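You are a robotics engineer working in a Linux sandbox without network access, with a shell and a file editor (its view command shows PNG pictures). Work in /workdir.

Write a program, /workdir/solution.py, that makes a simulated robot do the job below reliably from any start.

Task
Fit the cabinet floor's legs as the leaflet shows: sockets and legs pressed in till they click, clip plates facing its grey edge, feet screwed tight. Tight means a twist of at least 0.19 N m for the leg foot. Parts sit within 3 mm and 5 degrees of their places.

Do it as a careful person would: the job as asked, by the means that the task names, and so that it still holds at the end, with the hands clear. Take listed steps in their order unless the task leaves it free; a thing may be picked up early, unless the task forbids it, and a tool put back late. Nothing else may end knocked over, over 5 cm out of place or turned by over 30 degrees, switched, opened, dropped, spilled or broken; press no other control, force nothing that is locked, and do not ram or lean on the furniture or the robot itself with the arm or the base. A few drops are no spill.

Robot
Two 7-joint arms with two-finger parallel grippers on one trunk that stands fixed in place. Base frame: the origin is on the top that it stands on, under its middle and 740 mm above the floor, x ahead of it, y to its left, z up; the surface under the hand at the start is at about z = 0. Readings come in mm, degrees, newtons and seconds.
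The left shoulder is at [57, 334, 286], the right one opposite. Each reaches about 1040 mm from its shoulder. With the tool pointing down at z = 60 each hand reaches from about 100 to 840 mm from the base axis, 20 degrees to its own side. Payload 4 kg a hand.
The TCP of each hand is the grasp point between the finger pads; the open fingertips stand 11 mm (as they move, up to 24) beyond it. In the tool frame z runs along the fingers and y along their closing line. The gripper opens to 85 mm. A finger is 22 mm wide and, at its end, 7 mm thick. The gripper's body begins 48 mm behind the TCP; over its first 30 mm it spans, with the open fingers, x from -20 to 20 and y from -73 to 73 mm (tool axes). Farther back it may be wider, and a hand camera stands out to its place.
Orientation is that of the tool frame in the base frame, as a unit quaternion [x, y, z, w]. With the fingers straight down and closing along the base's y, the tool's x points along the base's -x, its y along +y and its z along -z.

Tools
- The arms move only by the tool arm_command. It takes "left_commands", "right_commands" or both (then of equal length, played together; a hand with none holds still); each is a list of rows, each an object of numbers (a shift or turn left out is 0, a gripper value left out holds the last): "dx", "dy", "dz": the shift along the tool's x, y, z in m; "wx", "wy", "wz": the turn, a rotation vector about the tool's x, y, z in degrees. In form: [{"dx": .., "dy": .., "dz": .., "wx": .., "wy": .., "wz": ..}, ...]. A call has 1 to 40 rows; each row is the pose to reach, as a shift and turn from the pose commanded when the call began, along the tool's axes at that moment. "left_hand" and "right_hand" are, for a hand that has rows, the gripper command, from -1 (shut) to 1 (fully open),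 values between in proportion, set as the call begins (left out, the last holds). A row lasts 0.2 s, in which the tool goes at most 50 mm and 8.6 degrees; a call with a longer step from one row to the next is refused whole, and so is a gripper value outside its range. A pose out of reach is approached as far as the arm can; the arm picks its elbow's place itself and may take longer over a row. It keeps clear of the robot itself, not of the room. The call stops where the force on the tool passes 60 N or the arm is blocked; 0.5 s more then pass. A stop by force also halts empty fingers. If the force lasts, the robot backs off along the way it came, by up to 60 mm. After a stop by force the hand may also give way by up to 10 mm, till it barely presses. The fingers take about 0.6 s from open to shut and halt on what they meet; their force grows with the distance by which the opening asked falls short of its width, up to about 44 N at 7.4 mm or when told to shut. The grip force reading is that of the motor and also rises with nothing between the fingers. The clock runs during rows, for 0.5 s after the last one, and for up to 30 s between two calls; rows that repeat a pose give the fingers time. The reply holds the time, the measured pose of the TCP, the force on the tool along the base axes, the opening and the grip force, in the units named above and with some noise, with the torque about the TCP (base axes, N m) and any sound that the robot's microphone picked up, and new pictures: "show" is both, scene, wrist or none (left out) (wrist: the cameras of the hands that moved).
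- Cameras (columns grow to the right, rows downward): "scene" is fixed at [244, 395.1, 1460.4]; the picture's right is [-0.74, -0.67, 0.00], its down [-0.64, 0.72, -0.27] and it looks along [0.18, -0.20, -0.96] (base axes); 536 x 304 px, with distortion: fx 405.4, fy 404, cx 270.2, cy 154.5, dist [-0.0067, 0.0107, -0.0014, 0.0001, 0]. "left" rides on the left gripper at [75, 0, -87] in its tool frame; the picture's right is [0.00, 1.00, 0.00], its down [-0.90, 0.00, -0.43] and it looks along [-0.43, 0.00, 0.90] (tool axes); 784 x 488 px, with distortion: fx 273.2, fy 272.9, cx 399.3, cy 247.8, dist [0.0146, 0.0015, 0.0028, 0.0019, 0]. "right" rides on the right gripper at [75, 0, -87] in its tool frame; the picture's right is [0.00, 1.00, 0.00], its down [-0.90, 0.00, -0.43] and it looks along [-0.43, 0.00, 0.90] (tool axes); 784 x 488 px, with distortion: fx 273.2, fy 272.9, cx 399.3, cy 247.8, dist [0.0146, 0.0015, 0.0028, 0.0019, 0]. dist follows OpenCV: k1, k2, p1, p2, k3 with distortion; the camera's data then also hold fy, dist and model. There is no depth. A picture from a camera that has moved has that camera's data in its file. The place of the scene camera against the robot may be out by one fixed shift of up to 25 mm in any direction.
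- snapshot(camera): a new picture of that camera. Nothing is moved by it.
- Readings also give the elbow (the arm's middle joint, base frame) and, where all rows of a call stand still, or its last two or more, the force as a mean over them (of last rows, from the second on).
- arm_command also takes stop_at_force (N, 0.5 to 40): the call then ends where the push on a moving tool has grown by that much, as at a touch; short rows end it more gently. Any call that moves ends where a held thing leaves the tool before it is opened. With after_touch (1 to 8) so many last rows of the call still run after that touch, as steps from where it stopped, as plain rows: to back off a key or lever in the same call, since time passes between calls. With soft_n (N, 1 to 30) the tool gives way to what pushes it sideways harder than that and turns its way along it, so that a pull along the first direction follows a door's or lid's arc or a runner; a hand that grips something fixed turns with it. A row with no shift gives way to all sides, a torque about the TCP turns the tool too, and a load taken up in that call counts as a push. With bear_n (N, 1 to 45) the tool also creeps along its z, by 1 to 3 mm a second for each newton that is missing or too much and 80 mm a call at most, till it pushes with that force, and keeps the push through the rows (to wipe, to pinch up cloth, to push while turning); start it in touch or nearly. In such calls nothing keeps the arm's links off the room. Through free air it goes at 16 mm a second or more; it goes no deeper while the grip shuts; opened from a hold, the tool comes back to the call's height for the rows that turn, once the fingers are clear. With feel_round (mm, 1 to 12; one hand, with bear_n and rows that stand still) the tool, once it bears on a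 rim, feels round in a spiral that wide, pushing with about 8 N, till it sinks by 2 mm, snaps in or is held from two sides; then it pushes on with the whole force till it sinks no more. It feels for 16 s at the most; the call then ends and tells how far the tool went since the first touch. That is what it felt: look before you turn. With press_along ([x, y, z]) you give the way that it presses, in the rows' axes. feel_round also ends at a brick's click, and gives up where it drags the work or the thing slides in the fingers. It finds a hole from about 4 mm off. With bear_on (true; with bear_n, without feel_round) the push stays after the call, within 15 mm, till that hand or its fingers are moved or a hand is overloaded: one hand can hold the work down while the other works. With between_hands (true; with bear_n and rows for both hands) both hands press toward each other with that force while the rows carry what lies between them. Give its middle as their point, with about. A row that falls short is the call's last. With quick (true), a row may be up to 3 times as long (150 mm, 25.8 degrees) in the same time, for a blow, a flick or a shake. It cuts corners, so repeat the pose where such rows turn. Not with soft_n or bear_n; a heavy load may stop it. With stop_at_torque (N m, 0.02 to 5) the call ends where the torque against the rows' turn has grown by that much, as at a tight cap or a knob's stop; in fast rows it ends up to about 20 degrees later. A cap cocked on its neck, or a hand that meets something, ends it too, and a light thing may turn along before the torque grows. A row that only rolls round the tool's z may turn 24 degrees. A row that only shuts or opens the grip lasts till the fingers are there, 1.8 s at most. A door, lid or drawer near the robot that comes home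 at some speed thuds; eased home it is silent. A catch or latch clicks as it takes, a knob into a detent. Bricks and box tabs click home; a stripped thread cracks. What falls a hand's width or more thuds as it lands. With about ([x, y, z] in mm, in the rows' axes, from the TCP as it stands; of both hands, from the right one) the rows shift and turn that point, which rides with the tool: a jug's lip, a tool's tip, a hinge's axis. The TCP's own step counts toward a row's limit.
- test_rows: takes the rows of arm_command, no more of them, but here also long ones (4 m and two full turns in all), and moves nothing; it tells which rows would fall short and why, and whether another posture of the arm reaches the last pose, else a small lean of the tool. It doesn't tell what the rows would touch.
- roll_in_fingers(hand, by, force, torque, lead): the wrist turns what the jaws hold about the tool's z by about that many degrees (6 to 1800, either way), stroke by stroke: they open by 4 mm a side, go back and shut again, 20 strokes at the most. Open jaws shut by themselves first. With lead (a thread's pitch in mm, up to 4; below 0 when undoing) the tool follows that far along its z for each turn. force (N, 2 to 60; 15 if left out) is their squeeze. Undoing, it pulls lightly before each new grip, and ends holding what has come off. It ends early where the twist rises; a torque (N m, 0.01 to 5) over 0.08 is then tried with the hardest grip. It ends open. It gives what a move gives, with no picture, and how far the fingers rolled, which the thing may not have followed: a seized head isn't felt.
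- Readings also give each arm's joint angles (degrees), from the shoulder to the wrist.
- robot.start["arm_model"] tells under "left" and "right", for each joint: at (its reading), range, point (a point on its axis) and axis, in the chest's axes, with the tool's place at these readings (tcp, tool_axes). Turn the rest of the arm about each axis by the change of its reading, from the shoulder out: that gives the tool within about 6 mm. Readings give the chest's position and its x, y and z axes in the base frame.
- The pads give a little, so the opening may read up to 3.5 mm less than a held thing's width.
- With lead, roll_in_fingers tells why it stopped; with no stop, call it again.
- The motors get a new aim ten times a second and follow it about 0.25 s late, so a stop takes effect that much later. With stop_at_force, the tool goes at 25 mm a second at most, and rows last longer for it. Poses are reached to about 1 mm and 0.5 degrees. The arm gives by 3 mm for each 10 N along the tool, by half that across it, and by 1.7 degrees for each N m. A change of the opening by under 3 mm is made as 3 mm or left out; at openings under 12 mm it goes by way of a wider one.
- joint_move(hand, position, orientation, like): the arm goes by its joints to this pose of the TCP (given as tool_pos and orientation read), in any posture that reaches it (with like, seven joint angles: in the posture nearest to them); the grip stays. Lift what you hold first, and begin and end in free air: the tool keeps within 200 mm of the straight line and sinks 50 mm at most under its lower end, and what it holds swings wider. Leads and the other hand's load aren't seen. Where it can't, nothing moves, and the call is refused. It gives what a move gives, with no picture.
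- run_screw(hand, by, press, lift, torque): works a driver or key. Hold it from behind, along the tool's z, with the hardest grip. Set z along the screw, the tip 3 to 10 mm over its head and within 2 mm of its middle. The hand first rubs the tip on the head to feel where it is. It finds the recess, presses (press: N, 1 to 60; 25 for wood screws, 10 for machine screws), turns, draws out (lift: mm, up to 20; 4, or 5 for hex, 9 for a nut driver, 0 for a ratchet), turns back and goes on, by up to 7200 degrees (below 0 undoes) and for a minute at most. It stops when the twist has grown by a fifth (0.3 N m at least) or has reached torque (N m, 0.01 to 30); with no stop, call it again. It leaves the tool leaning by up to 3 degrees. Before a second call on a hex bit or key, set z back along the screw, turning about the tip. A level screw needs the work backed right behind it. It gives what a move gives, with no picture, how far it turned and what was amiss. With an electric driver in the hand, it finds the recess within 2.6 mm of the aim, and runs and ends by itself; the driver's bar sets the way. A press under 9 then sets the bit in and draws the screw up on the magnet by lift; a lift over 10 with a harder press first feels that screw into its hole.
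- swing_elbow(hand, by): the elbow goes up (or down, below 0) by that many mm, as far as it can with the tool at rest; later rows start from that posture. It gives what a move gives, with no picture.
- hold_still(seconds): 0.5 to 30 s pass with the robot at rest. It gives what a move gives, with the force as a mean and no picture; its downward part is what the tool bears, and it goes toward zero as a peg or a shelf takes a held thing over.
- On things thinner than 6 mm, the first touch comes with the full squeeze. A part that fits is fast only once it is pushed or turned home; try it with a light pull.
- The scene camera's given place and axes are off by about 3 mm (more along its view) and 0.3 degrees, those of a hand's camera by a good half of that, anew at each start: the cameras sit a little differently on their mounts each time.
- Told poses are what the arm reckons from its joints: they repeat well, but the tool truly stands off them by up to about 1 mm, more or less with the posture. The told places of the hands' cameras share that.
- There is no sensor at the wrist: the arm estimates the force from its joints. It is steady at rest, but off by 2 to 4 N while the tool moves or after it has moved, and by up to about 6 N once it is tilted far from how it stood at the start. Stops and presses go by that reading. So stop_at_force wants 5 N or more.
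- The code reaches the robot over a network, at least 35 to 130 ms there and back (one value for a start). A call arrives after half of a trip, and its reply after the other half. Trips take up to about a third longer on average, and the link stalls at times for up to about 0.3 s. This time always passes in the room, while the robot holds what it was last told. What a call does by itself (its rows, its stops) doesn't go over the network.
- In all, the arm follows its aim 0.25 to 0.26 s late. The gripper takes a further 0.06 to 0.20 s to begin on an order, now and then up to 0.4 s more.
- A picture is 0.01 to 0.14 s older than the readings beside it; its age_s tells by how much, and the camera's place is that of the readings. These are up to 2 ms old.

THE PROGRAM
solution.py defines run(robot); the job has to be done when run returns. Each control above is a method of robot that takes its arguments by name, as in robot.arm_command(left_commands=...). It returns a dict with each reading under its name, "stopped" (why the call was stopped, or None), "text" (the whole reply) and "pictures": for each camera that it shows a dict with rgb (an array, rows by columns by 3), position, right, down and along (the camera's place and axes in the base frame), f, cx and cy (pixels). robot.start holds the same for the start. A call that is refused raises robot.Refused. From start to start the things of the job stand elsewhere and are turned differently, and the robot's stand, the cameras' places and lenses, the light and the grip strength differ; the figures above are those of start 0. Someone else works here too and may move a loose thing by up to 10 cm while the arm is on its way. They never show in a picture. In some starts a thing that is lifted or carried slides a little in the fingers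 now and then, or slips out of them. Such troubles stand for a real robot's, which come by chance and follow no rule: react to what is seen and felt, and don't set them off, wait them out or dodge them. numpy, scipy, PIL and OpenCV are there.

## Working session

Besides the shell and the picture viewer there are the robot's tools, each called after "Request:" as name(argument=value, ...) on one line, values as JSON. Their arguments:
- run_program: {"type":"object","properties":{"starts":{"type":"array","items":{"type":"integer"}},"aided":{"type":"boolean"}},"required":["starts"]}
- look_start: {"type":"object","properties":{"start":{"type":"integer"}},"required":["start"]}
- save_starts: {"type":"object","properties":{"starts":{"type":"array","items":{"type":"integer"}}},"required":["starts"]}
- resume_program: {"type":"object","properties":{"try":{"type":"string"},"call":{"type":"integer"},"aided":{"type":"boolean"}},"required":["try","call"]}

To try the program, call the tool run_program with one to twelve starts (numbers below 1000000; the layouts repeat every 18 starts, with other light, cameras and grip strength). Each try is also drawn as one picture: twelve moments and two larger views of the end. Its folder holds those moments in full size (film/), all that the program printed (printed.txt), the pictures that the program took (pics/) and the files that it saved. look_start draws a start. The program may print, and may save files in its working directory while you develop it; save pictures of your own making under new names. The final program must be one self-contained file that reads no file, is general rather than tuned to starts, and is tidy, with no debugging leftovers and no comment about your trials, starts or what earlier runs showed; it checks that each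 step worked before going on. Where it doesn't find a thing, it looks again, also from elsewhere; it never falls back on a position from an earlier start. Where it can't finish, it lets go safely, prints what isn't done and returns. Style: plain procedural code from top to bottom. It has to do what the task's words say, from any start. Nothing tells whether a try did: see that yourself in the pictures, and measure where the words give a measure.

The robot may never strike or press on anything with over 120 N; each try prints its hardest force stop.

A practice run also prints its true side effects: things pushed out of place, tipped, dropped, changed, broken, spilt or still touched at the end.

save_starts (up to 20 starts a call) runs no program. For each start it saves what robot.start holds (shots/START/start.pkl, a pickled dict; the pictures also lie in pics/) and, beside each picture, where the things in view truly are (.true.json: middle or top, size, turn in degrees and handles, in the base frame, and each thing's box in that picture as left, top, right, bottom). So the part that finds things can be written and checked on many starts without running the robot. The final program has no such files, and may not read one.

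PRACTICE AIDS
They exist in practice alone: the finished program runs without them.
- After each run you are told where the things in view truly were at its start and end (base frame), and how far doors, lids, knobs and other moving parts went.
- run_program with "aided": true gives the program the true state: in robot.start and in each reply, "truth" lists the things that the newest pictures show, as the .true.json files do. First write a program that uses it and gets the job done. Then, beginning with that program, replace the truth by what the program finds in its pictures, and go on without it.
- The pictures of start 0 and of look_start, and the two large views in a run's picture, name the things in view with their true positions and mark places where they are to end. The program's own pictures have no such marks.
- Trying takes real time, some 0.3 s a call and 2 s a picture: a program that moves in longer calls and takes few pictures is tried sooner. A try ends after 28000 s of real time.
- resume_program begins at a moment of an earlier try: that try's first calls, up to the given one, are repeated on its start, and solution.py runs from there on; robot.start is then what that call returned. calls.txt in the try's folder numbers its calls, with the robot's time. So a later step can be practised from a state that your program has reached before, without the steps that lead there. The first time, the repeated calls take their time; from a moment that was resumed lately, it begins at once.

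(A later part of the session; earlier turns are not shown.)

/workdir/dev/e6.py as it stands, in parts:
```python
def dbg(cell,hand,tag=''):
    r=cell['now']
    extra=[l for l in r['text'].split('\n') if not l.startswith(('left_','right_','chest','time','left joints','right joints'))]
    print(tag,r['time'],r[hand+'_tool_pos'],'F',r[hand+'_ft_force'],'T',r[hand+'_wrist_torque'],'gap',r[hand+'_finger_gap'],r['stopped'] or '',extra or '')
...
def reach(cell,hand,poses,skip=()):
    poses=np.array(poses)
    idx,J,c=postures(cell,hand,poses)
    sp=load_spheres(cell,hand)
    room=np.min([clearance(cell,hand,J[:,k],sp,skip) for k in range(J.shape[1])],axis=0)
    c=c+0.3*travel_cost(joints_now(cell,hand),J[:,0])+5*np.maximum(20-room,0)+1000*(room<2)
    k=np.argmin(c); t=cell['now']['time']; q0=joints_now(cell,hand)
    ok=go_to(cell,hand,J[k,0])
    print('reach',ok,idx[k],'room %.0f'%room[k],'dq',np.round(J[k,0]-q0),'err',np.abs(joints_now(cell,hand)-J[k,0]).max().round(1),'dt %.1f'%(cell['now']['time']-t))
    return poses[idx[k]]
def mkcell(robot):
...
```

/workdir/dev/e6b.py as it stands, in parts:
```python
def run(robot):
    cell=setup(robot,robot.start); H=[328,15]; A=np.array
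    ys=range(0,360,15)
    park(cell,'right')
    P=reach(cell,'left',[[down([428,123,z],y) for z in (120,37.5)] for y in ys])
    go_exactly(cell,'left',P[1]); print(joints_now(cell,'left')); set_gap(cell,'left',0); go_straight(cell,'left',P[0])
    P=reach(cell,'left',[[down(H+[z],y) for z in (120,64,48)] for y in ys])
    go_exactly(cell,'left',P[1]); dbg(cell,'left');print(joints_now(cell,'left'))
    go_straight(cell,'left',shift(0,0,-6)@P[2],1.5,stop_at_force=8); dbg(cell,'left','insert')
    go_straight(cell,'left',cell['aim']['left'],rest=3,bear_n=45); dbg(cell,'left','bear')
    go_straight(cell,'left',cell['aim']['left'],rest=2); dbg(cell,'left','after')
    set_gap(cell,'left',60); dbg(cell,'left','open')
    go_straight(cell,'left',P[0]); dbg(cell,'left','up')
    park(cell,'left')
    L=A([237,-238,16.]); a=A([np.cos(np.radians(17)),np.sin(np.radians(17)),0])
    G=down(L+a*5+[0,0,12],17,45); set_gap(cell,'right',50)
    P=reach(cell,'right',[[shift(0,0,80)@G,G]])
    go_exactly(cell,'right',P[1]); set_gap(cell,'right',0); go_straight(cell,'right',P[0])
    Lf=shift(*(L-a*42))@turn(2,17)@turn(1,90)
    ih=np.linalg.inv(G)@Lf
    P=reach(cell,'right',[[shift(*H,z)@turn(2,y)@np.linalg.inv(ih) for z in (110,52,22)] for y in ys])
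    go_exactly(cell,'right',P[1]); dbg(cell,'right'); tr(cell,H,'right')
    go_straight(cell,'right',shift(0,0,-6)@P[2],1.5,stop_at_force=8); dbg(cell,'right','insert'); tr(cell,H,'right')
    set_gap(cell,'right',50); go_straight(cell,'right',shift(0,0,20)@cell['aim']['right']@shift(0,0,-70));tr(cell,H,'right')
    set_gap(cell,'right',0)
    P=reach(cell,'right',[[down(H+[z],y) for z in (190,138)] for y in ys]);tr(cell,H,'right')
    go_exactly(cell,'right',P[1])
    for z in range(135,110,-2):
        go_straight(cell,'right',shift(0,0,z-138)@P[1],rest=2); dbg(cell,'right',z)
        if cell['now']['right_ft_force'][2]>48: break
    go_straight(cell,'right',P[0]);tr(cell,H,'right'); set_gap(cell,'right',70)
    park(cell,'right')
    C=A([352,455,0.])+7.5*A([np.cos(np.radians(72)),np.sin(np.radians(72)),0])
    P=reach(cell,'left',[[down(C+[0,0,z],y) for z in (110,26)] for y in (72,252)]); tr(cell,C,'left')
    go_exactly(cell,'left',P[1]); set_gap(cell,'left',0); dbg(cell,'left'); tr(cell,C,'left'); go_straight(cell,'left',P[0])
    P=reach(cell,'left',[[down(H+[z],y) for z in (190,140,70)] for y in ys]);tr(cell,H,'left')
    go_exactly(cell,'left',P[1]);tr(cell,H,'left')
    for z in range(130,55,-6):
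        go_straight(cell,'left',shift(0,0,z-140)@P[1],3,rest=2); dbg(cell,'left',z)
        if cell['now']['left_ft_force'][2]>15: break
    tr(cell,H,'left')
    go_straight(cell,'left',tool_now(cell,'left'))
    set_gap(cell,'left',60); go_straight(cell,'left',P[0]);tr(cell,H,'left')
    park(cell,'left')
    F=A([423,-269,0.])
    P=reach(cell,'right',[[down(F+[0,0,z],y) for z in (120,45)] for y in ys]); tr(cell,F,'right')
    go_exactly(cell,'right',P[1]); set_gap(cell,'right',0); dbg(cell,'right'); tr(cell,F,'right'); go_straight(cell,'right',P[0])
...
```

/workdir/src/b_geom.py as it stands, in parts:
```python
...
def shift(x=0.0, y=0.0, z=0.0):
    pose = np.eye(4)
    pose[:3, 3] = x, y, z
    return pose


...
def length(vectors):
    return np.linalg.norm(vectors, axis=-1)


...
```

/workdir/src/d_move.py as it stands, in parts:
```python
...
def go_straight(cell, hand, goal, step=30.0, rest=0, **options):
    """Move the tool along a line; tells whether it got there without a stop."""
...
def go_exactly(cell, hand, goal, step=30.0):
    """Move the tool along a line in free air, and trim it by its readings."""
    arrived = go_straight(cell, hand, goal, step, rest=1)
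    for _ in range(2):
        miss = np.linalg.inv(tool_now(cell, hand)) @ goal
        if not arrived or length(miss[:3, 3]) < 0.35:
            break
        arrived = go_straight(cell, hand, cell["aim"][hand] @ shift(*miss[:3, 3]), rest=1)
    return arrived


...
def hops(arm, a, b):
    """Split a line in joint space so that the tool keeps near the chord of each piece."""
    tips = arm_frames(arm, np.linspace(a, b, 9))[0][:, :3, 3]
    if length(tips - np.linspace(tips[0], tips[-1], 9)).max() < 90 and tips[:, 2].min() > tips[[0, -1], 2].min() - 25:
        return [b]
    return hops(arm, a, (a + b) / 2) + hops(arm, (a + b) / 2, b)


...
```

```bash
cd /workdir; grep -E "stopped in|out of reach" runs/009_start1/printed.txt | cut -c1-700; sed -n 15,32p runs/009_start1/calls.txt | tr '\n' ';'
cat > dev/logwrap.py <<'E'


import pickle as _pk, time as _tm
class _Log:
    def __init__(s,r):
        s.r=r; s.start=r.start; s.Refused=r.Refused; s.f=open('log.txt','w'); s.n=0; s.t=_tm.time()
    def __getattr__(s,name):
        def call(**kw):
            hand=kw.get('hand') or kw.get('camera') or ('left' if 'left_commands' in kw else 'right')
            short={k:(np.round(v,1).tolist() if k in('position','like') else v) for k,v in kw.items() if not k.endswith('commands') and k not in('orientation','hand','camera')}
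            if name=='arm_command':
                rows=kw[hand+'_commands']; short['n']=len(rows); short['to']=[round(rows[-1].get(k,0)*(1000 if k[0]=='d' else 1),1) for k in('dx','dy','dz','wx','wy','wz')]
            try: r=getattr(s.r,name)(**kw)
            except s.Refused as e:
                print('   REFUSED',name,hand,short,e,file=s.f,flush=True); raise
            s.n+=1
            if name=='snapshot':
                print(s.n,'snap',hand,file=s.f,flush=True); return r
            if name=='test_rows': return r
            extra=[l for l in r['text'].split('\n') if not l.startswith(('left_','right_','chest','time','left joints','right joints'))]
            print(s.n,'t%.0f'%r['time'],name[:5],hand,short,'->',r[hand+'_tool_pos'],'F',r[hand+'_ft_force'],'Tz',r[hand+'_wrist_torque'][2],'gap',r[hand+'_finger_gap'],'q',np.round(r[hand+'_joint angles']).astype(int).tolist(),r['stopped'] or '',extra or '',file=s.f,flush=True)
            return r
        return call
_run=run
def run(robot):
    w=_Log(robot)
    _run(w)
    print('real time %.0f'%(_tm.time()-w.t),file=w.f,flush=True)
E
sed -i "s/    return poses\[idx\[k\]\]/    assert ok\n    return poses[idx[k]]/" dev/e6.py
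cat src/a_head.py src/b_geom.py src/c_room.py src/d_move.py dev/e6.py dev/e6b.py dev/logwrap.py > solution.py
```

```text
insert 18.6 [328.7, 14.8, 49.4] F [0.6, -1.3, 0.0] T [0.16, -0.19, -0.02] gap 40.8 stopped in row 14 (left hand): the force on the tool changed by as much as was asked; the commanded pose now lies on the row's line, as far along as the tool got ["stopped in row 14 (left hand): the force on the tool changed by as much as was asked; the commanded pose now lies on the row's line, as far along as the tool got"]
 44.2 [316.8, -35.2, 102.0] F [-1.8, 0.1, 2.0] T [0.01, -0.34, 0.02] gap 31.9  ['right hand out of reach, approached as far as the arm can: row 1 (row 1: joint 6, 7 at its end (1 is at the shoulder); short by 19.0 mm and 0.0 degrees)']
15 26.8 s joint_move;16 29.5 s joint_move;17 30.7 s arm_command;18 32.7 s joint_move;19 34.7 s joint_move;20 36.1 s arm_command;21 37.7 s arm_command;22 38.9 s arm_command;23 42.7 s arm_command;24 43.4 s arm_command;25 44.2 s arm_command;26 44.2 s snapshot;27 52.8 s arm_command;28 52.8 s snapshot;29 53.8 s arm_command;30 55.1 s arm_command;31 55.1 s snapshot;32 56.3 s arm_command;
```

Request:
run_program(starts=[1], aided=true)

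```text
start 1: the program crashed; ended at 39 s after 23 calls; force stops 0; side effects: legs leg3 is still touched; picture: runs/010_start1/film.png
truly, at the start (base frame, mm): toe kick clip middle [352.0, 455.0, 9.0], turned -18.0 degrees; toe kick clip middle [280.0, 541.0, 9.0], turned -144.0 degrees; leg socket middle [173.0, 425.0, 18.0], turned -14.0 degrees; cabinet leg middle [283.0, -122.0, 16.0], turned -82.0 degrees; leg foot middle [160.0, -321.0, 21.0], turned -59.0 degrees; leg socket middle [160.0, 532.0, 18.0], turned 30.0 degrees; cabinet leg middle [451.0, 16.0, 16.0], turned -96.0 degrees; leg foot middle [109.0, -160.0, 21.0], turned -123.0 degrees; leg socket middle [428.0, 123.0, 18.0], turned 137.0 degrees; cabinet leg middle [343.0, -328.0, 16.0], turned 108.0 degrees; leg foot middle [423.0, -269.0, 21.0], turned 161.0 degrees; leg socket middle [-12.0, 241.0, 18.0], turned 29.0 degrees; cabinet leg middle [237.0, -238.0, 16.0], turned 17.0 degrees; leg foot middle [345.0, -152.0, 21.0], turned -32.0 degrees; leaflet middle [603.0, 63.0, 133.0], turned -92.0 degrees; cabinet floor middle [257.0, 150.0, 10.0], turned -90.0 degrees
truly, at the end (base frame, mm): toe kick clip middle [352.0, 455.0, 9.0], turned -18.0 degrees; toe kick clip middle [280.0, 541.0, 9.0], turned -144.0 degrees; leg socket middle [173.0, 425.0, 18.0], turned -14.0 degrees; cabinet leg middle [283.0, -122.0, 16.0], turned -82.0 degrees; leg foot middle [160.0, -321.0, 21.0], turned -59.0 degrees; leg socket middle [160.0, 532.0, 18.0], turned 30.0 degrees; cabinet leg middle [451.0, 16.0, 16.0], turned -96.0 degrees; leg foot middle [109.0, -160.0, 21.0], turned -123.0 degrees; leg socket middle [329.0, 15.0, 29.0], turned 122.0 degrees; cabinet leg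 middle [343.0, -328.0, 16.0], turned 108.0 degrees; leg foot middle [423.0, -269.0, 21.0], turned 161.0 degrees; leg socket middle [-12.0, 241.0, 18.0], turned 29.0 degrees; cabinet leg middle [237.0, -238.0, 97.0], turned 90.0 degrees; leg foot middle [345.0, -152.0, 21.0], turned -32.0 degrees; cabinet floor middle [257.0, 150.0, 10.0], turned -90.0 degrees
reach True 0 room 31 dq [ 36.  14.  37.  18.  -9. -35.   2.] err 2.1 dt 2.7
[ 27.4  38.4  -2.6 110.5   3.1  31.4 148. ]
reach True 23 room 10 dq [22. -1.  3.  2. -2. -1. -4.] err 3.3 dt 1.7
 15.2 [328.9, 14.8, 64.5] F [-0.1, -1.0, -1.0] T [0.18, -0.14, 0.03] gap 40.8  
[ 46.7  34.5  -3.6 111.1   3.4  34.6 142.5]
insert 18.8 [328.7, 14.5, 49.5] F [-0.1, -0.3, 0.3] T [0.06, -0.24, 0.04] gap 40.8 stopped in row 15 (left hand): the force on the tool changed by as much as was asked; the commanded pose now lies on the row's line, as far along as the tool got ["stopped in row 15 (left hand): the force on the tool changed by as much as was asked; the commanded pose now lies on the row's line, as far along as the tool got"]
bear 20.2 [329.0, 14.9, 47.5] F [-6.3, 9.3, 42.8] T [0.17, -0.15, 0.16] gap 40.8  ['heard: snap']
after 21.3 [329.0, 14.9, 47.5] F [-6.3, 9.4, 42.4] T [0.17, -0.15, 0.12] gap 40.8  
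open 22.9 [328.8, 14.9, 47.4] F [0.5, -0.6, -0.6] T [0.08, -0.17, 0.02] gap 59.5  
up 24.1 [327.1, 15.7, 101.2] F [0.2, -0.9, 0.1] T [0.1, -0.13, -0.06] gap 59.5  
reach True 0 room 12 dq [ 53.  50. -28.  16.  11. -16.  14.] err 0.9 dt 3.8
reach False 9 room 31 dq [  22.   -7.   31.  -10.  -56.   -5. -197.] err 197.1 dt 0.0
Traceback (most recent call last):
  File "solution.py", line 511, in run
    _run(w)
    ~~~~^^^
  File "solution.py", line 454, in run
    P=reach(cell,'right',[[shift(*H,z)@turn(2,y)@np.linalg.inv(ih) for z in (110,52,22)] for y in ys])
  File "solution.py", line 423, in reach
    assert ok
           ^^
AssertionError
```

```bash
cd /workdir; cut -c1-520 runs/010_start1/log.txt
```

```text
1 t4 joint right {'position': [239.6, -541.9, 395.6], 'like': [-50.0, -5.0, -0.0, 95.0, -0.0, 90.0, 143.6]} -> [239.3, -541.6, 395.9] F [1.2, -0.1, 0.9] Tz 0.06 gap 85.2 q [-52, -5, -2, 95, 0, 90, 144]  
2 t7 joint left {'position': [428.0, 122.9, 120.0], 'like': [29.2, 28.8, 0.0, 106.9, 0.0, 44.3, 150.8]} -> [427.6, 122.5, 119.9] F [-0.3, -1.3, -1.1] Tz 0.11 gap 85.2 q [28, 29, -2, 107, 2, 44, 149]  
3 t8 arm_c left {'n': 4, 'to': [0.0, 0.1, 82.5, 0.0, -0.0, 0.0]} -> [427.9, 122.7, 37.4] F [0.1, -0.9, -0.1] Tz 0.05 gap 85.2 q [27, 38, -3, 110, 3, 31, 148]  
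4 t9 arm_c left {'left_hand': -1.0, 'n': 1, 'to': [0, 0, 0, 0, 0, 0]} -> [427.9, 122.6, 37.6] F [-0.3, -1.0, 0.3] Tz 0.07 gap 40.8 q [27, 38, -3, 110, 3, 31, 148]  
5 t10 arm_c left {'n': 3, 'to': [0.0, 0.0, -82.5, 0.0, 0.0, 0.0]} -> [428.3, 122.7, 120.3] F [0.6, -0.6, -1.2] Tz -0.02 gap 40.8 q [27, 29, -3, 106, 2, 45, 149]  
6 t12 joint left {'position': [328.0, 14.9, 120.0], 'like': [49.4, 28.0, 0.0, 108.6, 0.0, 43.5, 145.6]} -> [327.9, 15.0, 120.4] F [-0.6, -0.4, -1.7] Tz -0.04 gap 40.8 q [47, 28, -3, 108, 2, 44, 144]  
7 t13 arm_c left {'n': 3, 'to': [0.0, 0.1, 56.0, -0.0, 0.0, 0.0]} -> [327.6, 15.3, 63.9] F [-0.4, -0.8, -0.5] Tz 0.03 gap 40.8 q [47, 34, -4, 111, 3, 34, 142]  
8 t14 arm_c left {'n': 2, 'to': [-0.5, -0.2, -0.1, -0.0, 0.0, 0.0]} -> [328.0, 14.6, 63.6] F [-0.6, -1.2, -0.3] Tz 0.06 gap 40.8 q [47, 35, -4, 111, 3, 34, 142]  
9 t15 arm_c left {'n': 2, 'to': [0.1, 0.4, -0.4, -0.0, 0.0, 0.0]} -> [328.9, 14.8, 64.5] F [-0.1, -1.0, -1.0] Tz 0.03 gap 40.8 q [47, 34, -4, 111, 3, 35, 142]  
10 t19 arm_c left {'stop_at_force': 8, 'n': 16, 'to': [0.4, -0.2, 22.5, -0.0, 0.0, 0.0]} -> [328.7, 14.5, 49.5] F [-0.1, -0.3, 0.3] Tz 0.04 gap 40.8 q [47, 36, -4, 112, 4, 32, 142] stopped in row 15 (left hand): the force on the tool changed by as much as was asked; the commanded pose now lies on the row's line, as far along as the tool got ["stopped in row 15 (left hand): the force on the tool changed by as much as was asked; the commanded pose now lies on the row's line, as far along as the tool got"]
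11 t20 arm_c left {'bear_n': 45, 'n': 4, 'to': [0.0, -0.0, -0.0, -0.0, -0.0, 0.0]} -> [329.0, 14.9, 47.5] F [-6.3, 9.3, 42.8] Tz 0.16 gap 40.8 q [47, 36, -4, 112, 4, 32, 141]  ['heard: snap']
12 t21 arm_c left {'n': 3, 'to': [0.0, 0.0, 0.0, -0.0, 0.0, -0.0]} -> [329.0, 14.9, 47.5] F [-6.3, 9.4, 42.4] Tz 0.12 gap 40.8 q [47, 36, -4, 112, 4, 32, 141]  
13 t23 arm_c left {'left_hand': 0.408450704225352, 'n': 1, 'to': [0, 0, 0, 0, 0, 0]} -> [328.8, 14.9, 47.4] F [0.5, -0.6, -0.6] Tz 0.02 gap 59.5 q [47, 36, -4, 112, 5, 32, 141]  
14 t24 arm_c left {'n': 3, 'to': [0.8, -0.1, -72.5, 0.0, 0.1, 0.2]} -> [327.1, 15.7, 101.2] F [0.2, -0.9, 0.1] Tz -0.06 gap 59.5 q [45, 30, -6, 110, 5, 40, 141]  
15 t27 joint left {'position': [435.7, 336.4, 254.6], 'like': [-2.3, 12.6, -2.8, 102.4, 2.3, 65.0, 140.9]} -> [435.6, 336.8, 254.3] F [0.5, -1.8, -1.3] Tz 0.03 gap 59.5 q [-3, 13, -4, 102, 2, 65, 141]  
16 t30 joint left {'position': [239.5, 541.8, 395.6], 'like': [-50.0, -5.0, 0.0, 95.0, 0.0, 90.0, 140.9]} -> [238.7, 542.4, 395.7] F [1.5, -0.7, -0.5] Tz 0.1 gap 59.5 q [-46, -5, 4, 95, 0, 90, 141]  
17 t31 arm_c right {'right_hand': 0.1737089201877935, 'n': 1, 'to': [0, 0, 0, 0, 0, 0]} -> [239.6, -541.6, 395.8] F [1.0, -0.4, 1.0] Tz 0.01 gap 50.4 q [-52, -5, -2, 95, 0, 90, 144]  
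18 t33 joint right {'position': [328.9, -399.8, 232.5], 'like': [-25.1, 20.3, -15.8, 102.7, 5.2, 82.0, 150.6]} -> [329.4, -399.4, 232.3] F [-1.4, -1.9, 3.2] Tz -0.04 gap 49.9 q [-26, 20, -17, 102, 5, 82, 150]  
19 t35 joint right {'position': [241.8, -236.5, 107.9], 'like': [1.6, 45.4, -30.0, 110.6, 10.5, 73.9, 157.6]} -> [241.2, -236.5, 107.6] F [-1.1, -0.9, 2.2] Tz 0.13 gap 49.9 q [1, 46, -31, 111, 11, 74, 157]  
20 t36 arm_c right {'n': 4, 'to': [-56.5, -0.0, 56.5, -0.0, -0.0, 0.0]} -> [241.7, -236.6, 27.8] F [-1.7, -1.1, 1.9] Tz 0.11 gap 50.4 q [3, 56, -28, 111, 16, 64, 155]  
21 t38 arm_c right {'right_hand': -1.0, 'n': 1, 'to': [0, 0, 0, 0, 0, 0]} -> [241.5, -236.5, 27.9] F [-1.3, -0.6, 2.0] Tz 0.12 gap 31.9 q [3, 56, -28, 111, 16, 64, 155]  
22 t39 arm_c right {'n': 3, 'to': [56.6, 0.0, -56.6, -0.0, 0.0, -0.0]} -> [241.9, -236.7, 108.2] F [-1.4, -0.5, 0.5] Tz 0.07 gap 31.9 q [1, 46, -31, 110, 11, 74, 157]  
   REFUSED joint_move right {'position': [336.8, 6.5, 157.2], 'like': [22.7, 38.7, 0.0, 100.6, -44.5, 68.8, -40.3]} it found no way there; nothing moved
```

```bash
cd /workdir; python3 - <<'E'
s=open('src/d_move.py').read()
s=s.replace("""    if length(tips - np.linspace(tips[0], tips[-1], 9)).max() < 90 and tips[:, 2].min() > tips[[0, -1], 2].min() - 25:
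        return [b]""","""    bulge, dip = length(tips - np.linspace(tips[0], tips[-1], 9)).max(), tips[[0, -1], 2].min() - tips[:, 2].min()
    if bulge < 90 and dip < 25 and np.abs(b - a).max() < 100:
        return [b]""")
s=s.replace("length(miss[:3, 3]) < 0.35","length(miss[:3, 3]) < 0.7")
open('src/d_move.py','w').write(s)
s=open('dev/e6b.py').read()
s=s.replace("""    go_straight(cell,'left',cell['aim']['left'],rest=3,bear_n=45); dbg(cell,'left','bear')
    go_straight(cell,'left',cell['aim']['left'],rest=2); dbg(cell,'left','after')
""","""    for d in (7,9,11,13,15):
        go_straight(cell,'left',shift(0,0,-d)@P[2],3,rest=2)
        if cell['heard']: break
    go_straight(cell,'left',P[2])
""")
s=s.replace("; dbg(cell,'right',z)","").replace("; dbg(cell,'left',z)","")
open('dev/e6b.py','w').write(s)
s=open('dev/logwrap.py').read()
s=s.replace("r['stopped'] or '',extra or ''","[e.replace(\"the force on the tool changed by as much as was asked; the commanded pose now lies on the row's line, as far along as the tool got\",'TOUCH') for e in extra] or ''")
s=s.replace("if k in('position','like') else v) for k,v in kw.items() if not k.endswith('commands') and k not in('orientation','hand','camera')}","if k in('position','like') else round(v,2) if isinstance(v,float) else v) for k,v in kw.items() if not k.endswith('commands') and k not in('orientation','hand','camera','position')}")
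open('dev/logwrap.py','w').write(s)
E
cat src/a_head.py src/b_geom.py src/c_room.py src/d_move.py dev/e6.py dev/e6b.py dev/logwrap.py > solution.py
```

```text
(no output)
```

Request:
run_program(starts=[1], aided=true)

```text
start 1: the program ran to its end; ended at 149 s after 95 calls; force stops 0; side effects: legs foot2 is still touched; picture: runs/011_start1/film.png
truly, at the start (base frame, mm): toe kick clip middle [352.0, 455.0, 9.0], turned -18.0 degrees; toe kick clip middle [280.0, 541.0, 9.0], turned -144.0 degrees; leg socket middle [173.0, 425.0, 18.0], turned -14.0 degrees; cabinet leg middle [283.0, -122.0, 16.0], turned -82.0 degrees; leg foot middle [160.0, -321.0, 21.0], turned -59.0 degrees; leg socket middle [160.0, 532.0, 18.0], turned 30.0 degrees; cabinet leg middle [451.0, 16.0, 16.0], turned -96.0 degrees; leg foot middle [109.0, -160.0, 21.0], turned -123.0 degrees; leg socket middle [428.0, 123.0, 18.0], turned 137.0 degrees; cabinet leg middle [343.0, -328.0, 16.0], turned 108.0 degrees; leg foot middle [423.0, -269.0, 21.0], turned 161.0 degrees; leg socket middle [-12.0, 241.0, 18.0], turned 29.0 degrees; cabinet leg middle [237.0, -238.0, 16.0], turned 17.0 degrees; leg foot middle [345.0, -152.0, 21.0], turned -32.0 degrees; leaflet middle [603.0, 63.0, 133.0], turned -92.0 degrees; cabinet floor middle [257.0, 150.0, 10.0], turned -90.0 degrees
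truly, at the end (base frame, mm): toe kick clip middle [322.0, 12.0, 85.0], turned -71.0 degrees; toe kick clip middle [280.0, 541.0, 9.0], turned -144.0 degrees; leg socket middle [173.0, 425.0, 18.0], turned -14.0 degrees; cabinet leg middle [283.0, -122.0, 16.0], turned -82.0 degrees; leg foot middle [160.0, -321.0, 21.0], turned -59.0 degrees; leg socket middle [160.0, 532.0, 18.0], turned 30.0 degrees; cabinet leg middle [451.0, 16.0, 16.0], turned -96.0 degrees; leg foot middle [109.0, -160.0, 21.0], turned -123.0 degrees; leg socket middle [329.0, 15.0, 29.0], turned 120.0 degrees; cabinet leg middle [343.0, -328.0, 16.0], turned 108.0 degrees; leg foot middle [328.0, 15.0, 116.0], turned -154.0 degrees; leg socket middle [-12.0, 241.0, 18.0], turned 29.0 degrees; cabinet leg middle [329.0, 15.0, 67.0], turned -45.0 degrees; leg foot middle [345.0, -152.0, 21.0], turned -32.0 degrees; cabinet floor middle [257.0, 150.0, 10.0], turned -90.0 degrees; leaflet middle [603.0, 63.0, 133.0], turned -92.0 degrees
 12.0, 85.0], [42.0, 57.0, 18.0], -71.0, 2, [75.0, 96.0]]
    ['leg socket', [329.0, 15.0, 29.0], [56.0, 56.0, 36.0], 120.0, 0, [11.0, 47.0]]
    ['cabinet leg', [329.0, 15.0, 67.0], [32.0, 32.0, 84.0], -45.0, 0, [25.0, 109.0]]
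reach True 10 room 34 dq [ 56.  29.  -3.  22.  -0. -51.  -2.] err 0.2 dt 3.4
    ['leg foot', [423.0, -269.0, 21.0], [54.0, 54.0, 41.0], 161.0, 0, [0.0, 41.0]]
 128.5 [422.5, -269.1, 45.2] F [-0.2, -0.2, 0.6] T [0.05, -0.07, 0.01] gap 52.8  
    ['leg foot', [422.0, -268.0, 21.0], [54.0, 54.0, 41.0], 161.0, 0, [0.0, 41.0]]
reach True 13 room 89 dq [ 42.  -1.  -1. -20.   0.  21.   2.] err 1.0 dt 2.6
    ['toe kick clip', [322.0, 12.0, 85.0], [42.0, 57.0, 18.0], -71.0, 2, [75.0, 96.0]]
    ['leg socket', [329.0, 15.0, 29.0], [56.0, 56.0, 36.0], 120.0, 0, [11.0, 47.0]]
    ['leg foot', [327.0, 16.0, 183.0], [54.0, 54.0, 41.0], -154.0, 0, [163.0, 204.0]]
    ['cabinet leg', [329.0, 15.0, 67.0], [32.0, 32.0, 84.0], -45.0, 0, [25.0, 109.0]]
    ['toe kick clip', [322.0, 12.0, 85.0], [42.0, 57.0, 18.0], -71.0, 2, [75.0, 96.0]]
    ['leg socket', [329.0, 15.0, 29.0], [56.0, 56.0, 36.0], 120.0, 0, [11.0, 47.0]]
    ['leg foot', [327.0, 16.0, 133.0], [54.0, 54.0, 41.0], -154.0, 0, [113.0, 154.0]]
    ['cabinet leg', [329.0, 15.0, 67.0], [32.0, 32.0, 84.0], -45.0, 0, [25.0, 109.0]]
reach True 0 room 77 dq [  24.   58.   -0.   39.  114. -157. -108.] err 1.4 dt 11.3
    ['toe kick clip', [322.0, 12.0, 85.0], [42.0, 57.0, 18.0], -71.0, 2, [75.0, 96.0]]
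    ['leg socket', [329.0, 15.0, 29.0], [56.0, 56.0, 36.0], 120.0, 0, [11.0, 47.0]]
    ['leg foot', [327.0, 16.0, 134.0], [54.0, 54.0, 41.0], -154.0, 0, [113.0, 154.0]]
    ['cabinet leg', [329.0, 15.0, 67.0], [32.0, 32.0, 84.0], -45.0, 0, [25.0, 109.0]]
insert 148.7 [328.9, 14.5, 142.1] F [0.2, 0.3, 1.7] T [-0.11, -0.19, -0.06] gap 52.8 stopped in row 16 (right hand): the force on the tool changed by as much as was asked; the commanded pose now lies on the row's line, as far along as the tool got ["stopped in row 16 (right hand): the force on the tool changed by as much as was asked; the commanded pose now lies on the row's line, as far along as the tool got"]
    ['toe kick clip', [322.0, 12.0, 85.0], [42.0, 57.0, 18.0], -71.0, 1, [76.0, 95.0]]
    ['leg socket', [329.0, 15.0, 29.0], [56.0, 56.0, 36.0], 120.0, 0, [11.0, 47.0]]
    ['leg foot', [328.0, 15.0, 116.0], [54.0, 54.0, 41.0], -154.0, 0, [95.0, 136.0]]
    ['cabinet leg', [329.0, 15.0, 67.0], [32.0, 32.0, 84.0], -45.0, 0, [25.0, 109.0]]
```

```bash
cd /workdir; grep -v snap.right runs/011_start1/log.txt | grep -v "snap left" | sed -n '22,200p' | sed 's/ q \[[-0-9, ]*\]//; s/, -\?0.0, -\?0.0, -\?0.0\]/]/' | cut -c1-200; grep "'cabinet leg'" runs/011_start1/printed.txt | head -8
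```

```text
22 t39 arm_c right {'right_hand': -1.0, 'n': 1, 'to': [0, 0, 0, 0, 0, 0]} -> [241.5, -236.4, 28.1] F [-0.9, 0.9, 2.6] Tz 0.24 gap 31.9 
23 t40 arm_c right {'n': 3, 'to': [56.6, 0.0, -56.6]} -> [241.9, -236.2, 108.6] F [-0.9, -0.4, 0.3] Tz 0.01 gap 31.9 
24 t46 joint right {'like': [11.5, 42.3, -15.9, 105.6, -16.6, 71.5, 58.1]} -> [257.4, -116.5, 124.2] F [-3.2, -0.5, 1.9] Tz 0.1 gap 31.9 
25 t51 joint right {'like': [22.7, 38.7, 0.0, 100.6, -44.5, 68.8, -40.3]} -> [336.6, 6.2, 157.0] F [-3.6, 0.7, 1.1] Tz -0.03 gap 31.9 
26 t52 arm_c right {'n': 3, 'to': [41.0, 0.2, 41.3]} -> [336.5, 6.4, 98.8] F [-2.7, 1.6, 1.8] Tz 0.0 gap 31.9 
28 t57 arm_c right {'stop_at_force': 8, 'n': 24, 'to': [25.5, -0.0, 25.5]} -> [337.1, 5.9, 73.0] F [-3.1, 0.7, 2.9] Tz -0.02 gap 31.9 ['stopped in row 21 (right hand): TOUCH']
30 t58 arm_c right {'right_hand': 0.17, 'n': 1, 'to': [0, 0, 0, 0, 0, 0]} -> [336.6, 6.9, 73.0] F [-3.6, 1.0, 2.2] Tz -0.22 gap 50.4 
31 t60 arm_c right {'n': 3, 'to': [-14.2, -0.0, -84.1]} -> [371.2, -28.9, 142.6] F [-3.2, 3.1, 2.4] Tz 0.05 gap 50.4 
33 t61 arm_c right {'right_hand': -1.0, 'n': 1, 'to': [0, 0, 0, 0, 0, 0]} -> [371.0, -28.7, 142.3] F [-3.1, 2.9, 2.3] Tz 0.03 gap 0.0 
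34 t64 joint right {'like': [52.0, 24.2, 0.0, 98.6, 0.0, 57.2, -37.0]} -> [327.9, 15.1, 190.2] F [0.0, -1.3, 0.2] Tz -0.03 gap 0.0 
36 t65 arm_c right {'n': 3, 'to': [-0.1, 0.0, 52.0]} -> [328.2, 15.3, 137.9] F [-0.9, -0.1, 2.0] Tz -0.12 gap 0.0 
37 t66 arm_c right {'n': 3, 'to': [0.0, 0.0, 3.0]} -> [328.3, 15.5, 135.0] F [-0.1, -0.1, 2.5] Tz -0.09 gap 0.0 
38 t67 arm_c right {'n': 3, 'to': [0.0, 0.0, 2.0]} -> [328.3, 15.6, 133.7] F [-0.5, -0.5, 4.3] Tz -0.09 gap 0.0 
39 t68 arm_c right {'n': 3, 'to': [0.0, 0.0, 2.0]} -> [328.4, 15.9, 133.6] F [-1.4, -0.8, 8.8] Tz -0.16 gap 0.0 
40 t70 arm_c right {'n': 3, 'to': [0.0, 0.0, 2.0]} -> [328.4, 16.1, 133.5] F [-1.6, -0.7, 12.5] Tz -0.02 gap 0.0 
41 t71 arm_c right {'n': 3, 'to': [0.0, 0.0, 2.0]} -> [328.5, 16.0, 133.6] F [-1.9, -0.8, 16.2] Tz -0.01 gap 0.0 
42 t72 arm_c right {'n': 3, 'to': [0.0, 0.0, 2.0]} -> [328.7, 16.1, 133.6] F [-2.1, -1.1, 18.0] Tz -0.01 gap 0.0 
43 t73 arm_c right {'n': 3, 'to': [0.0, 0.0, 2.0]} -> [328.7, 16.4, 133.5] F [-3.0, -1.9, 22.0] Tz -0.01 gap 0.0 
44 t74 arm_c right {'n': 3, 'to': [0.0, 0.0, 2.0]} -> [328.8, 17.6, 133.2] F [-3.6, -1.8, 25.3] Tz -0.02 gap 0.0 
45 t75 arm_c right {'n': 3, 'to': [0.0, 0.0, 2.0]} -> [328.6, 15.4, 132.4] F [-5.8, -5.1, 28.3] Tz 0.04 gap 0.0 ['heard: snap']
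46 t76 arm_c right {'n': 3, 'to': [0.0, 0.0, 2.0]} -> [328.6, 15.5, 132.4] F [-5.5, -5.3, 31.7] Tz 0.04 gap 0.0 
47 t78 arm_c right {'n': 3, 'to': [0.0, 0.0, 2.0]} -> [328.6, 15.5, 132.4] F [-6.2, -6.6, 35.7] Tz 0.04 gap 0.0 
48 t79 arm_c right {'n': 3, 'to': [0.0, 0.0, 2.0]} -> [328.6, 15.5, 132.4] F [-7.0, -7.2, 39.8] Tz 0.04 gap 0.0 
49 t80 arm_c right {'n': 3, 'to': [0.0, 0.0, 2.0]} -> [328.7, 15.5, 132.3] F [-7.6, -8.4, 43.7] Tz 0.05 gap 0.0 
50 t81 arm_c right {'n': 3, 'to': [0.0, 0.0, -79.0]} -> [328.0, 14.8, 189.8] F [-0.6, -0.7, -0.1] Tz 0.06 gap 0.0 
52 t83 arm_c right {'right_hand': 0.64, 'n': 1, 'to': [0, 0, 0, 0, 0, 0]} -> [328.4, 15.1, 190.2] F [-0.8, -1.0, 1.1] Tz -0.03 gap 70.3 
53 t86 joint right {'like': [1.1, 9.6, 0.1, 96.8, 0.0, 73.6, -37.2]} -> [432.1, -322.5, 302.7] F [0.0, 1.8, 1.1] Tz -0.07 gap 70.3 
54 t89 joint right {'like': [-50.0, -5.0, -0.0, 95.0, -0.0, 90.0, -37.2]} -> [239.2, -541.6, 395.8] F [1.1, -0.3, 0.8] Tz -0.07 gap 70.3 
55 t92 joint left {'like': [-47.7, 23.7, -30.0, 124.8, 20.0, 36.0, 111.4]} -> [354.4, 461.6, 109.7] F [-0.4, 0.3, 0.2] Tz 0.05 gap 59.5 
57 t94 arm_c left {'n': 4, 'to': [-0.1, 0.1, 83.9]} -> [353.7, 462.2, 26.0] F [0.3, -0.7, -1.2] Tz 0.13 gap 59.5 
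58 t95 arm_c left {'left_hand': -1.0, 'n': 1, 'to': [0, 0, 0, 0, 0, 0]} -> [353.6, 462.3, 26.1] F [0.3, -0.7, -0.9] Tz 0.14 gap 42.0 
60 t96 arm_c left {'n': 3, 'to': [0.0, 0.0, -84.0]} -> [354.6, 462.2, 110.2] F [-0.1, -0.8, -2.4] Tz 0.03 gap 42.0 
61 t102 joint left {'like': [49.4, 21.5, 0.0, 102.9, 0.0, 55.5, 115.6]} -> [328.0, 14.7, 189.9] F [0.0, -0.2, -1.1] Tz 0.12 gap 42.0 
63 t103 arm_c left {'n': 3, 'to': [-0.0, 0.1, 50.0]} -> [327.5, 15.2, 139.6] F [-1.0, -1.2, -0.4] Tz 0.07 gap 42.0 
65 t104 arm_c left {'n': 6, 'to': [0.0, 0.0, 10.0]} -> [328.0, 14.7, 129.8] F [0.5, -1.2, -0.8] Tz 0.12 gap 42.0 
66 t106 arm_c left {'n': 5, 'to': [0.0, 0.0, 6.0]} -> [327.9, 15.0, 123.5] F [0.5, -0.8, 0.0] Tz 0.1 gap 42.0 
67 t107 arm_c left {'n': 4, 'to': [0.0, 0.0, 6.0]} -> [328.1, 14.4, 118.1] F [0.2, -0.5, -0.4] Tz 0.02 gap 42.0 
68 t109 arm_c left {'n': 4, 'to': [0.0, 0.0, 6.0]} -> [327.6, 15.3, 111.7] F [1.3, -0.9, 0.0] Tz -0.01 gap 42.0 
69 t110 arm_c left {'n': 4, 'to': [0.0, 0.0, 6.0]} -> [328.0, 14.8, 106.2] F [1.6, -2.3, 1.0] Tz 0.07 gap 42.0 
70 t112 arm_c left {'n': 4, 'to': [0.0, 0.0, 6.0]} -> [328.3, 14.5, 105.1] F [-0.5, 0.0, 9.8] Tz 0.08 gap 42.0 
71 t113 arm_c left {'n': 4, 'to': [0.0, 0.0, 6.0]} -> [328.8, 14.4, 101.9] F [-0.9, 1.3, 16.8] Tz 0.11 gap 42.0 
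73 t114 arm_c left {'n': 1, 'to': [-0.6, -0.8, -7.9, 0.3, -0.3, -0.2]} -> [328.8, 14.5, 101.9] F [0.0, -1.0, 0.3] Tz 0.11 gap 42.0 
74 t115 arm_c left {'left_hand': 0.41, 'n': 1, 'to': [0, 0, 0, 0, 0, 0]} -> [328.8, 14.4, 101.8] F [0.1, -1.1, -0.1] Tz 0.09 gap 59.5 
75 t116 arm_c left {'n': 3, 'to': [0.1, 0.4, -88.1, -0.3, 0.3, 0.2]} -> [328.2, 15.1, 190.5] F [-0.1, -1.0, -0.7] Tz -0.04 gap 59.5 
77 t119 joint left {'like': [-0.1, 8.2, 0.2, 99.1, 0.0, 72.6, 115.4]} -> [420.5, 330.8, 300.2] F [0.1, -1.0, -1.4] Tz 0.09 gap 59.5 
78 t122 joint left {'like': [-50.0, -5.0, 0.0, 95.0, 0.0, 90.0, 115.4]} -> [239.4, 541.5, 395.3] F [0.7, -2.1, -1.5] Tz 0.06 gap 59.5 
79 t126 joint right {'like': [9.3, 23.5, 0.0, 116.9, 0.0, 39.6, -39.3]} -> [423.0, -268.9, 119.7] F [-0.7, -0.9, 1.5] Tz 0.05 gap 70.3 
81 t127 arm_c right {'n': 4, 'to': [-0.1, 0.1, 75.0]} -> [422.4, -269.1, 44.8] F [0.7, -0.5, 1.4] Tz -0.01 gap 70.3 
82 t128 arm_c right {'right_hand': -1.0, 'n': 1, 'to': [0, 0, 0, 0, 0, 0]} -> [422.5, -269.1, 45.2] F [-0.2, -0.2, 0.6] Tz 0.01 gap 52.8 
84 t130 arm_c right {'n': 3, 'to': [0.0, 0.0, -75.0]} -> [423.0, -268.8, 120.9] F [-0.1, -0.1, 0.6] Tz 0.07 gap 52.8 
85 t132 joint right {'like': [52.0, 22.8, 0.0, 96.6, 0.0, 60.6, -37.0]} -> [327.8, 15.1, 210.0] F [0.4, -1.7, 0.4] Tz 0.02 gap 52.8 
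87 t134 arm_c right {'n': 3, 'to': [-0.1, 0.0, 50.0]} -> [328.0, 15.4, 159.9] F [-0.8, -1.5, 0.6] Tz 0.04 gap 52.8 
89 t138 joint left {'like': [-41.4, 17.1, -0.9, 112.1, 51.2, 18.8, 61.9]} -> [431.1, 749.1, 255.4] F [-1.0, 1.0, -0.8] Tz -0.16 gap 59.5 
90 t141 joint left {'like': [-37.3, 28.1, -1.4, 120.7, 76.8, -16.8, 35.1]} -> [542.5, 569.0, 146.3] F [1.1, -0.3, -0.4] Tz -0.16 gap 59.5 
91 t144 joint left {'like': [-33.1, 39.1, -2.0, 129.3, 102.4, -52.4, 8.4]} -> [455.4, 285.7, 114.9] F [0.2, -0.3, 0.4] Tz -0.15 gap 59.5 
92 t145 joint left {'like': [-26.3, 53.2, 0.0, 133.9, 113.7, -67.0, 6.9]} -> [327.5, 170.3, 120.4] F [0.6, -1.7, 0.2] Tz -0.28 gap 59.5 
94 t149 arm_c right {'stop_at_force': 8, 'n': 24, 'to': [0.0, 0.0, 35.0]} -> [328.9, 14.5, 142.1] F [0.2, 0.3, 1.7] Tz -0.06 gap 52.8 ['stopped in row 16 (right hand): TOUCH']
real time 144
    ['cabinet leg', [328.0, 16.0, 94.0], [32.0, 32.0, 84.0], -45.0, 0, [52.0, 136.0]]
    ['cabinet leg', [329.0, 15.0, 68.0], [32.0, 32.0, 84.0], -45.0, 0, [26.0, 111.0]]
    ['cabinet leg', [329.0, 15.0, 68.0], [32.0, 32.0, 84.0], -45.0, 0, [26.0, 110.0]]
    ['cabinet leg', [329.0, 15.0, 68.0], [32.0, 32.0, 84.0], -45.0, 0, [26.0, 110.0]]
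    ['cabinet leg', [329.0, 15.0, 67.0], [32.0, 32.0, 84.0], -45.0, 0, [25.0, 109.0]]
    ['cabinet leg', [329.0, 15.0, 67.0], [32.0, 32.0, 84.0], -45.0, 0, [25.0, 109.0]]
    ['cabinet leg', [329.0, 15.0, 67.0], [32.0, 32.0, 84.0], -45.0, 0, [25.0, 109.0]]
    ['cabinet leg', [329.0, 15.0, 67.0], [32.0, 32.0, 84.0], -45.0, 0, [25.0, 109.0]]
```

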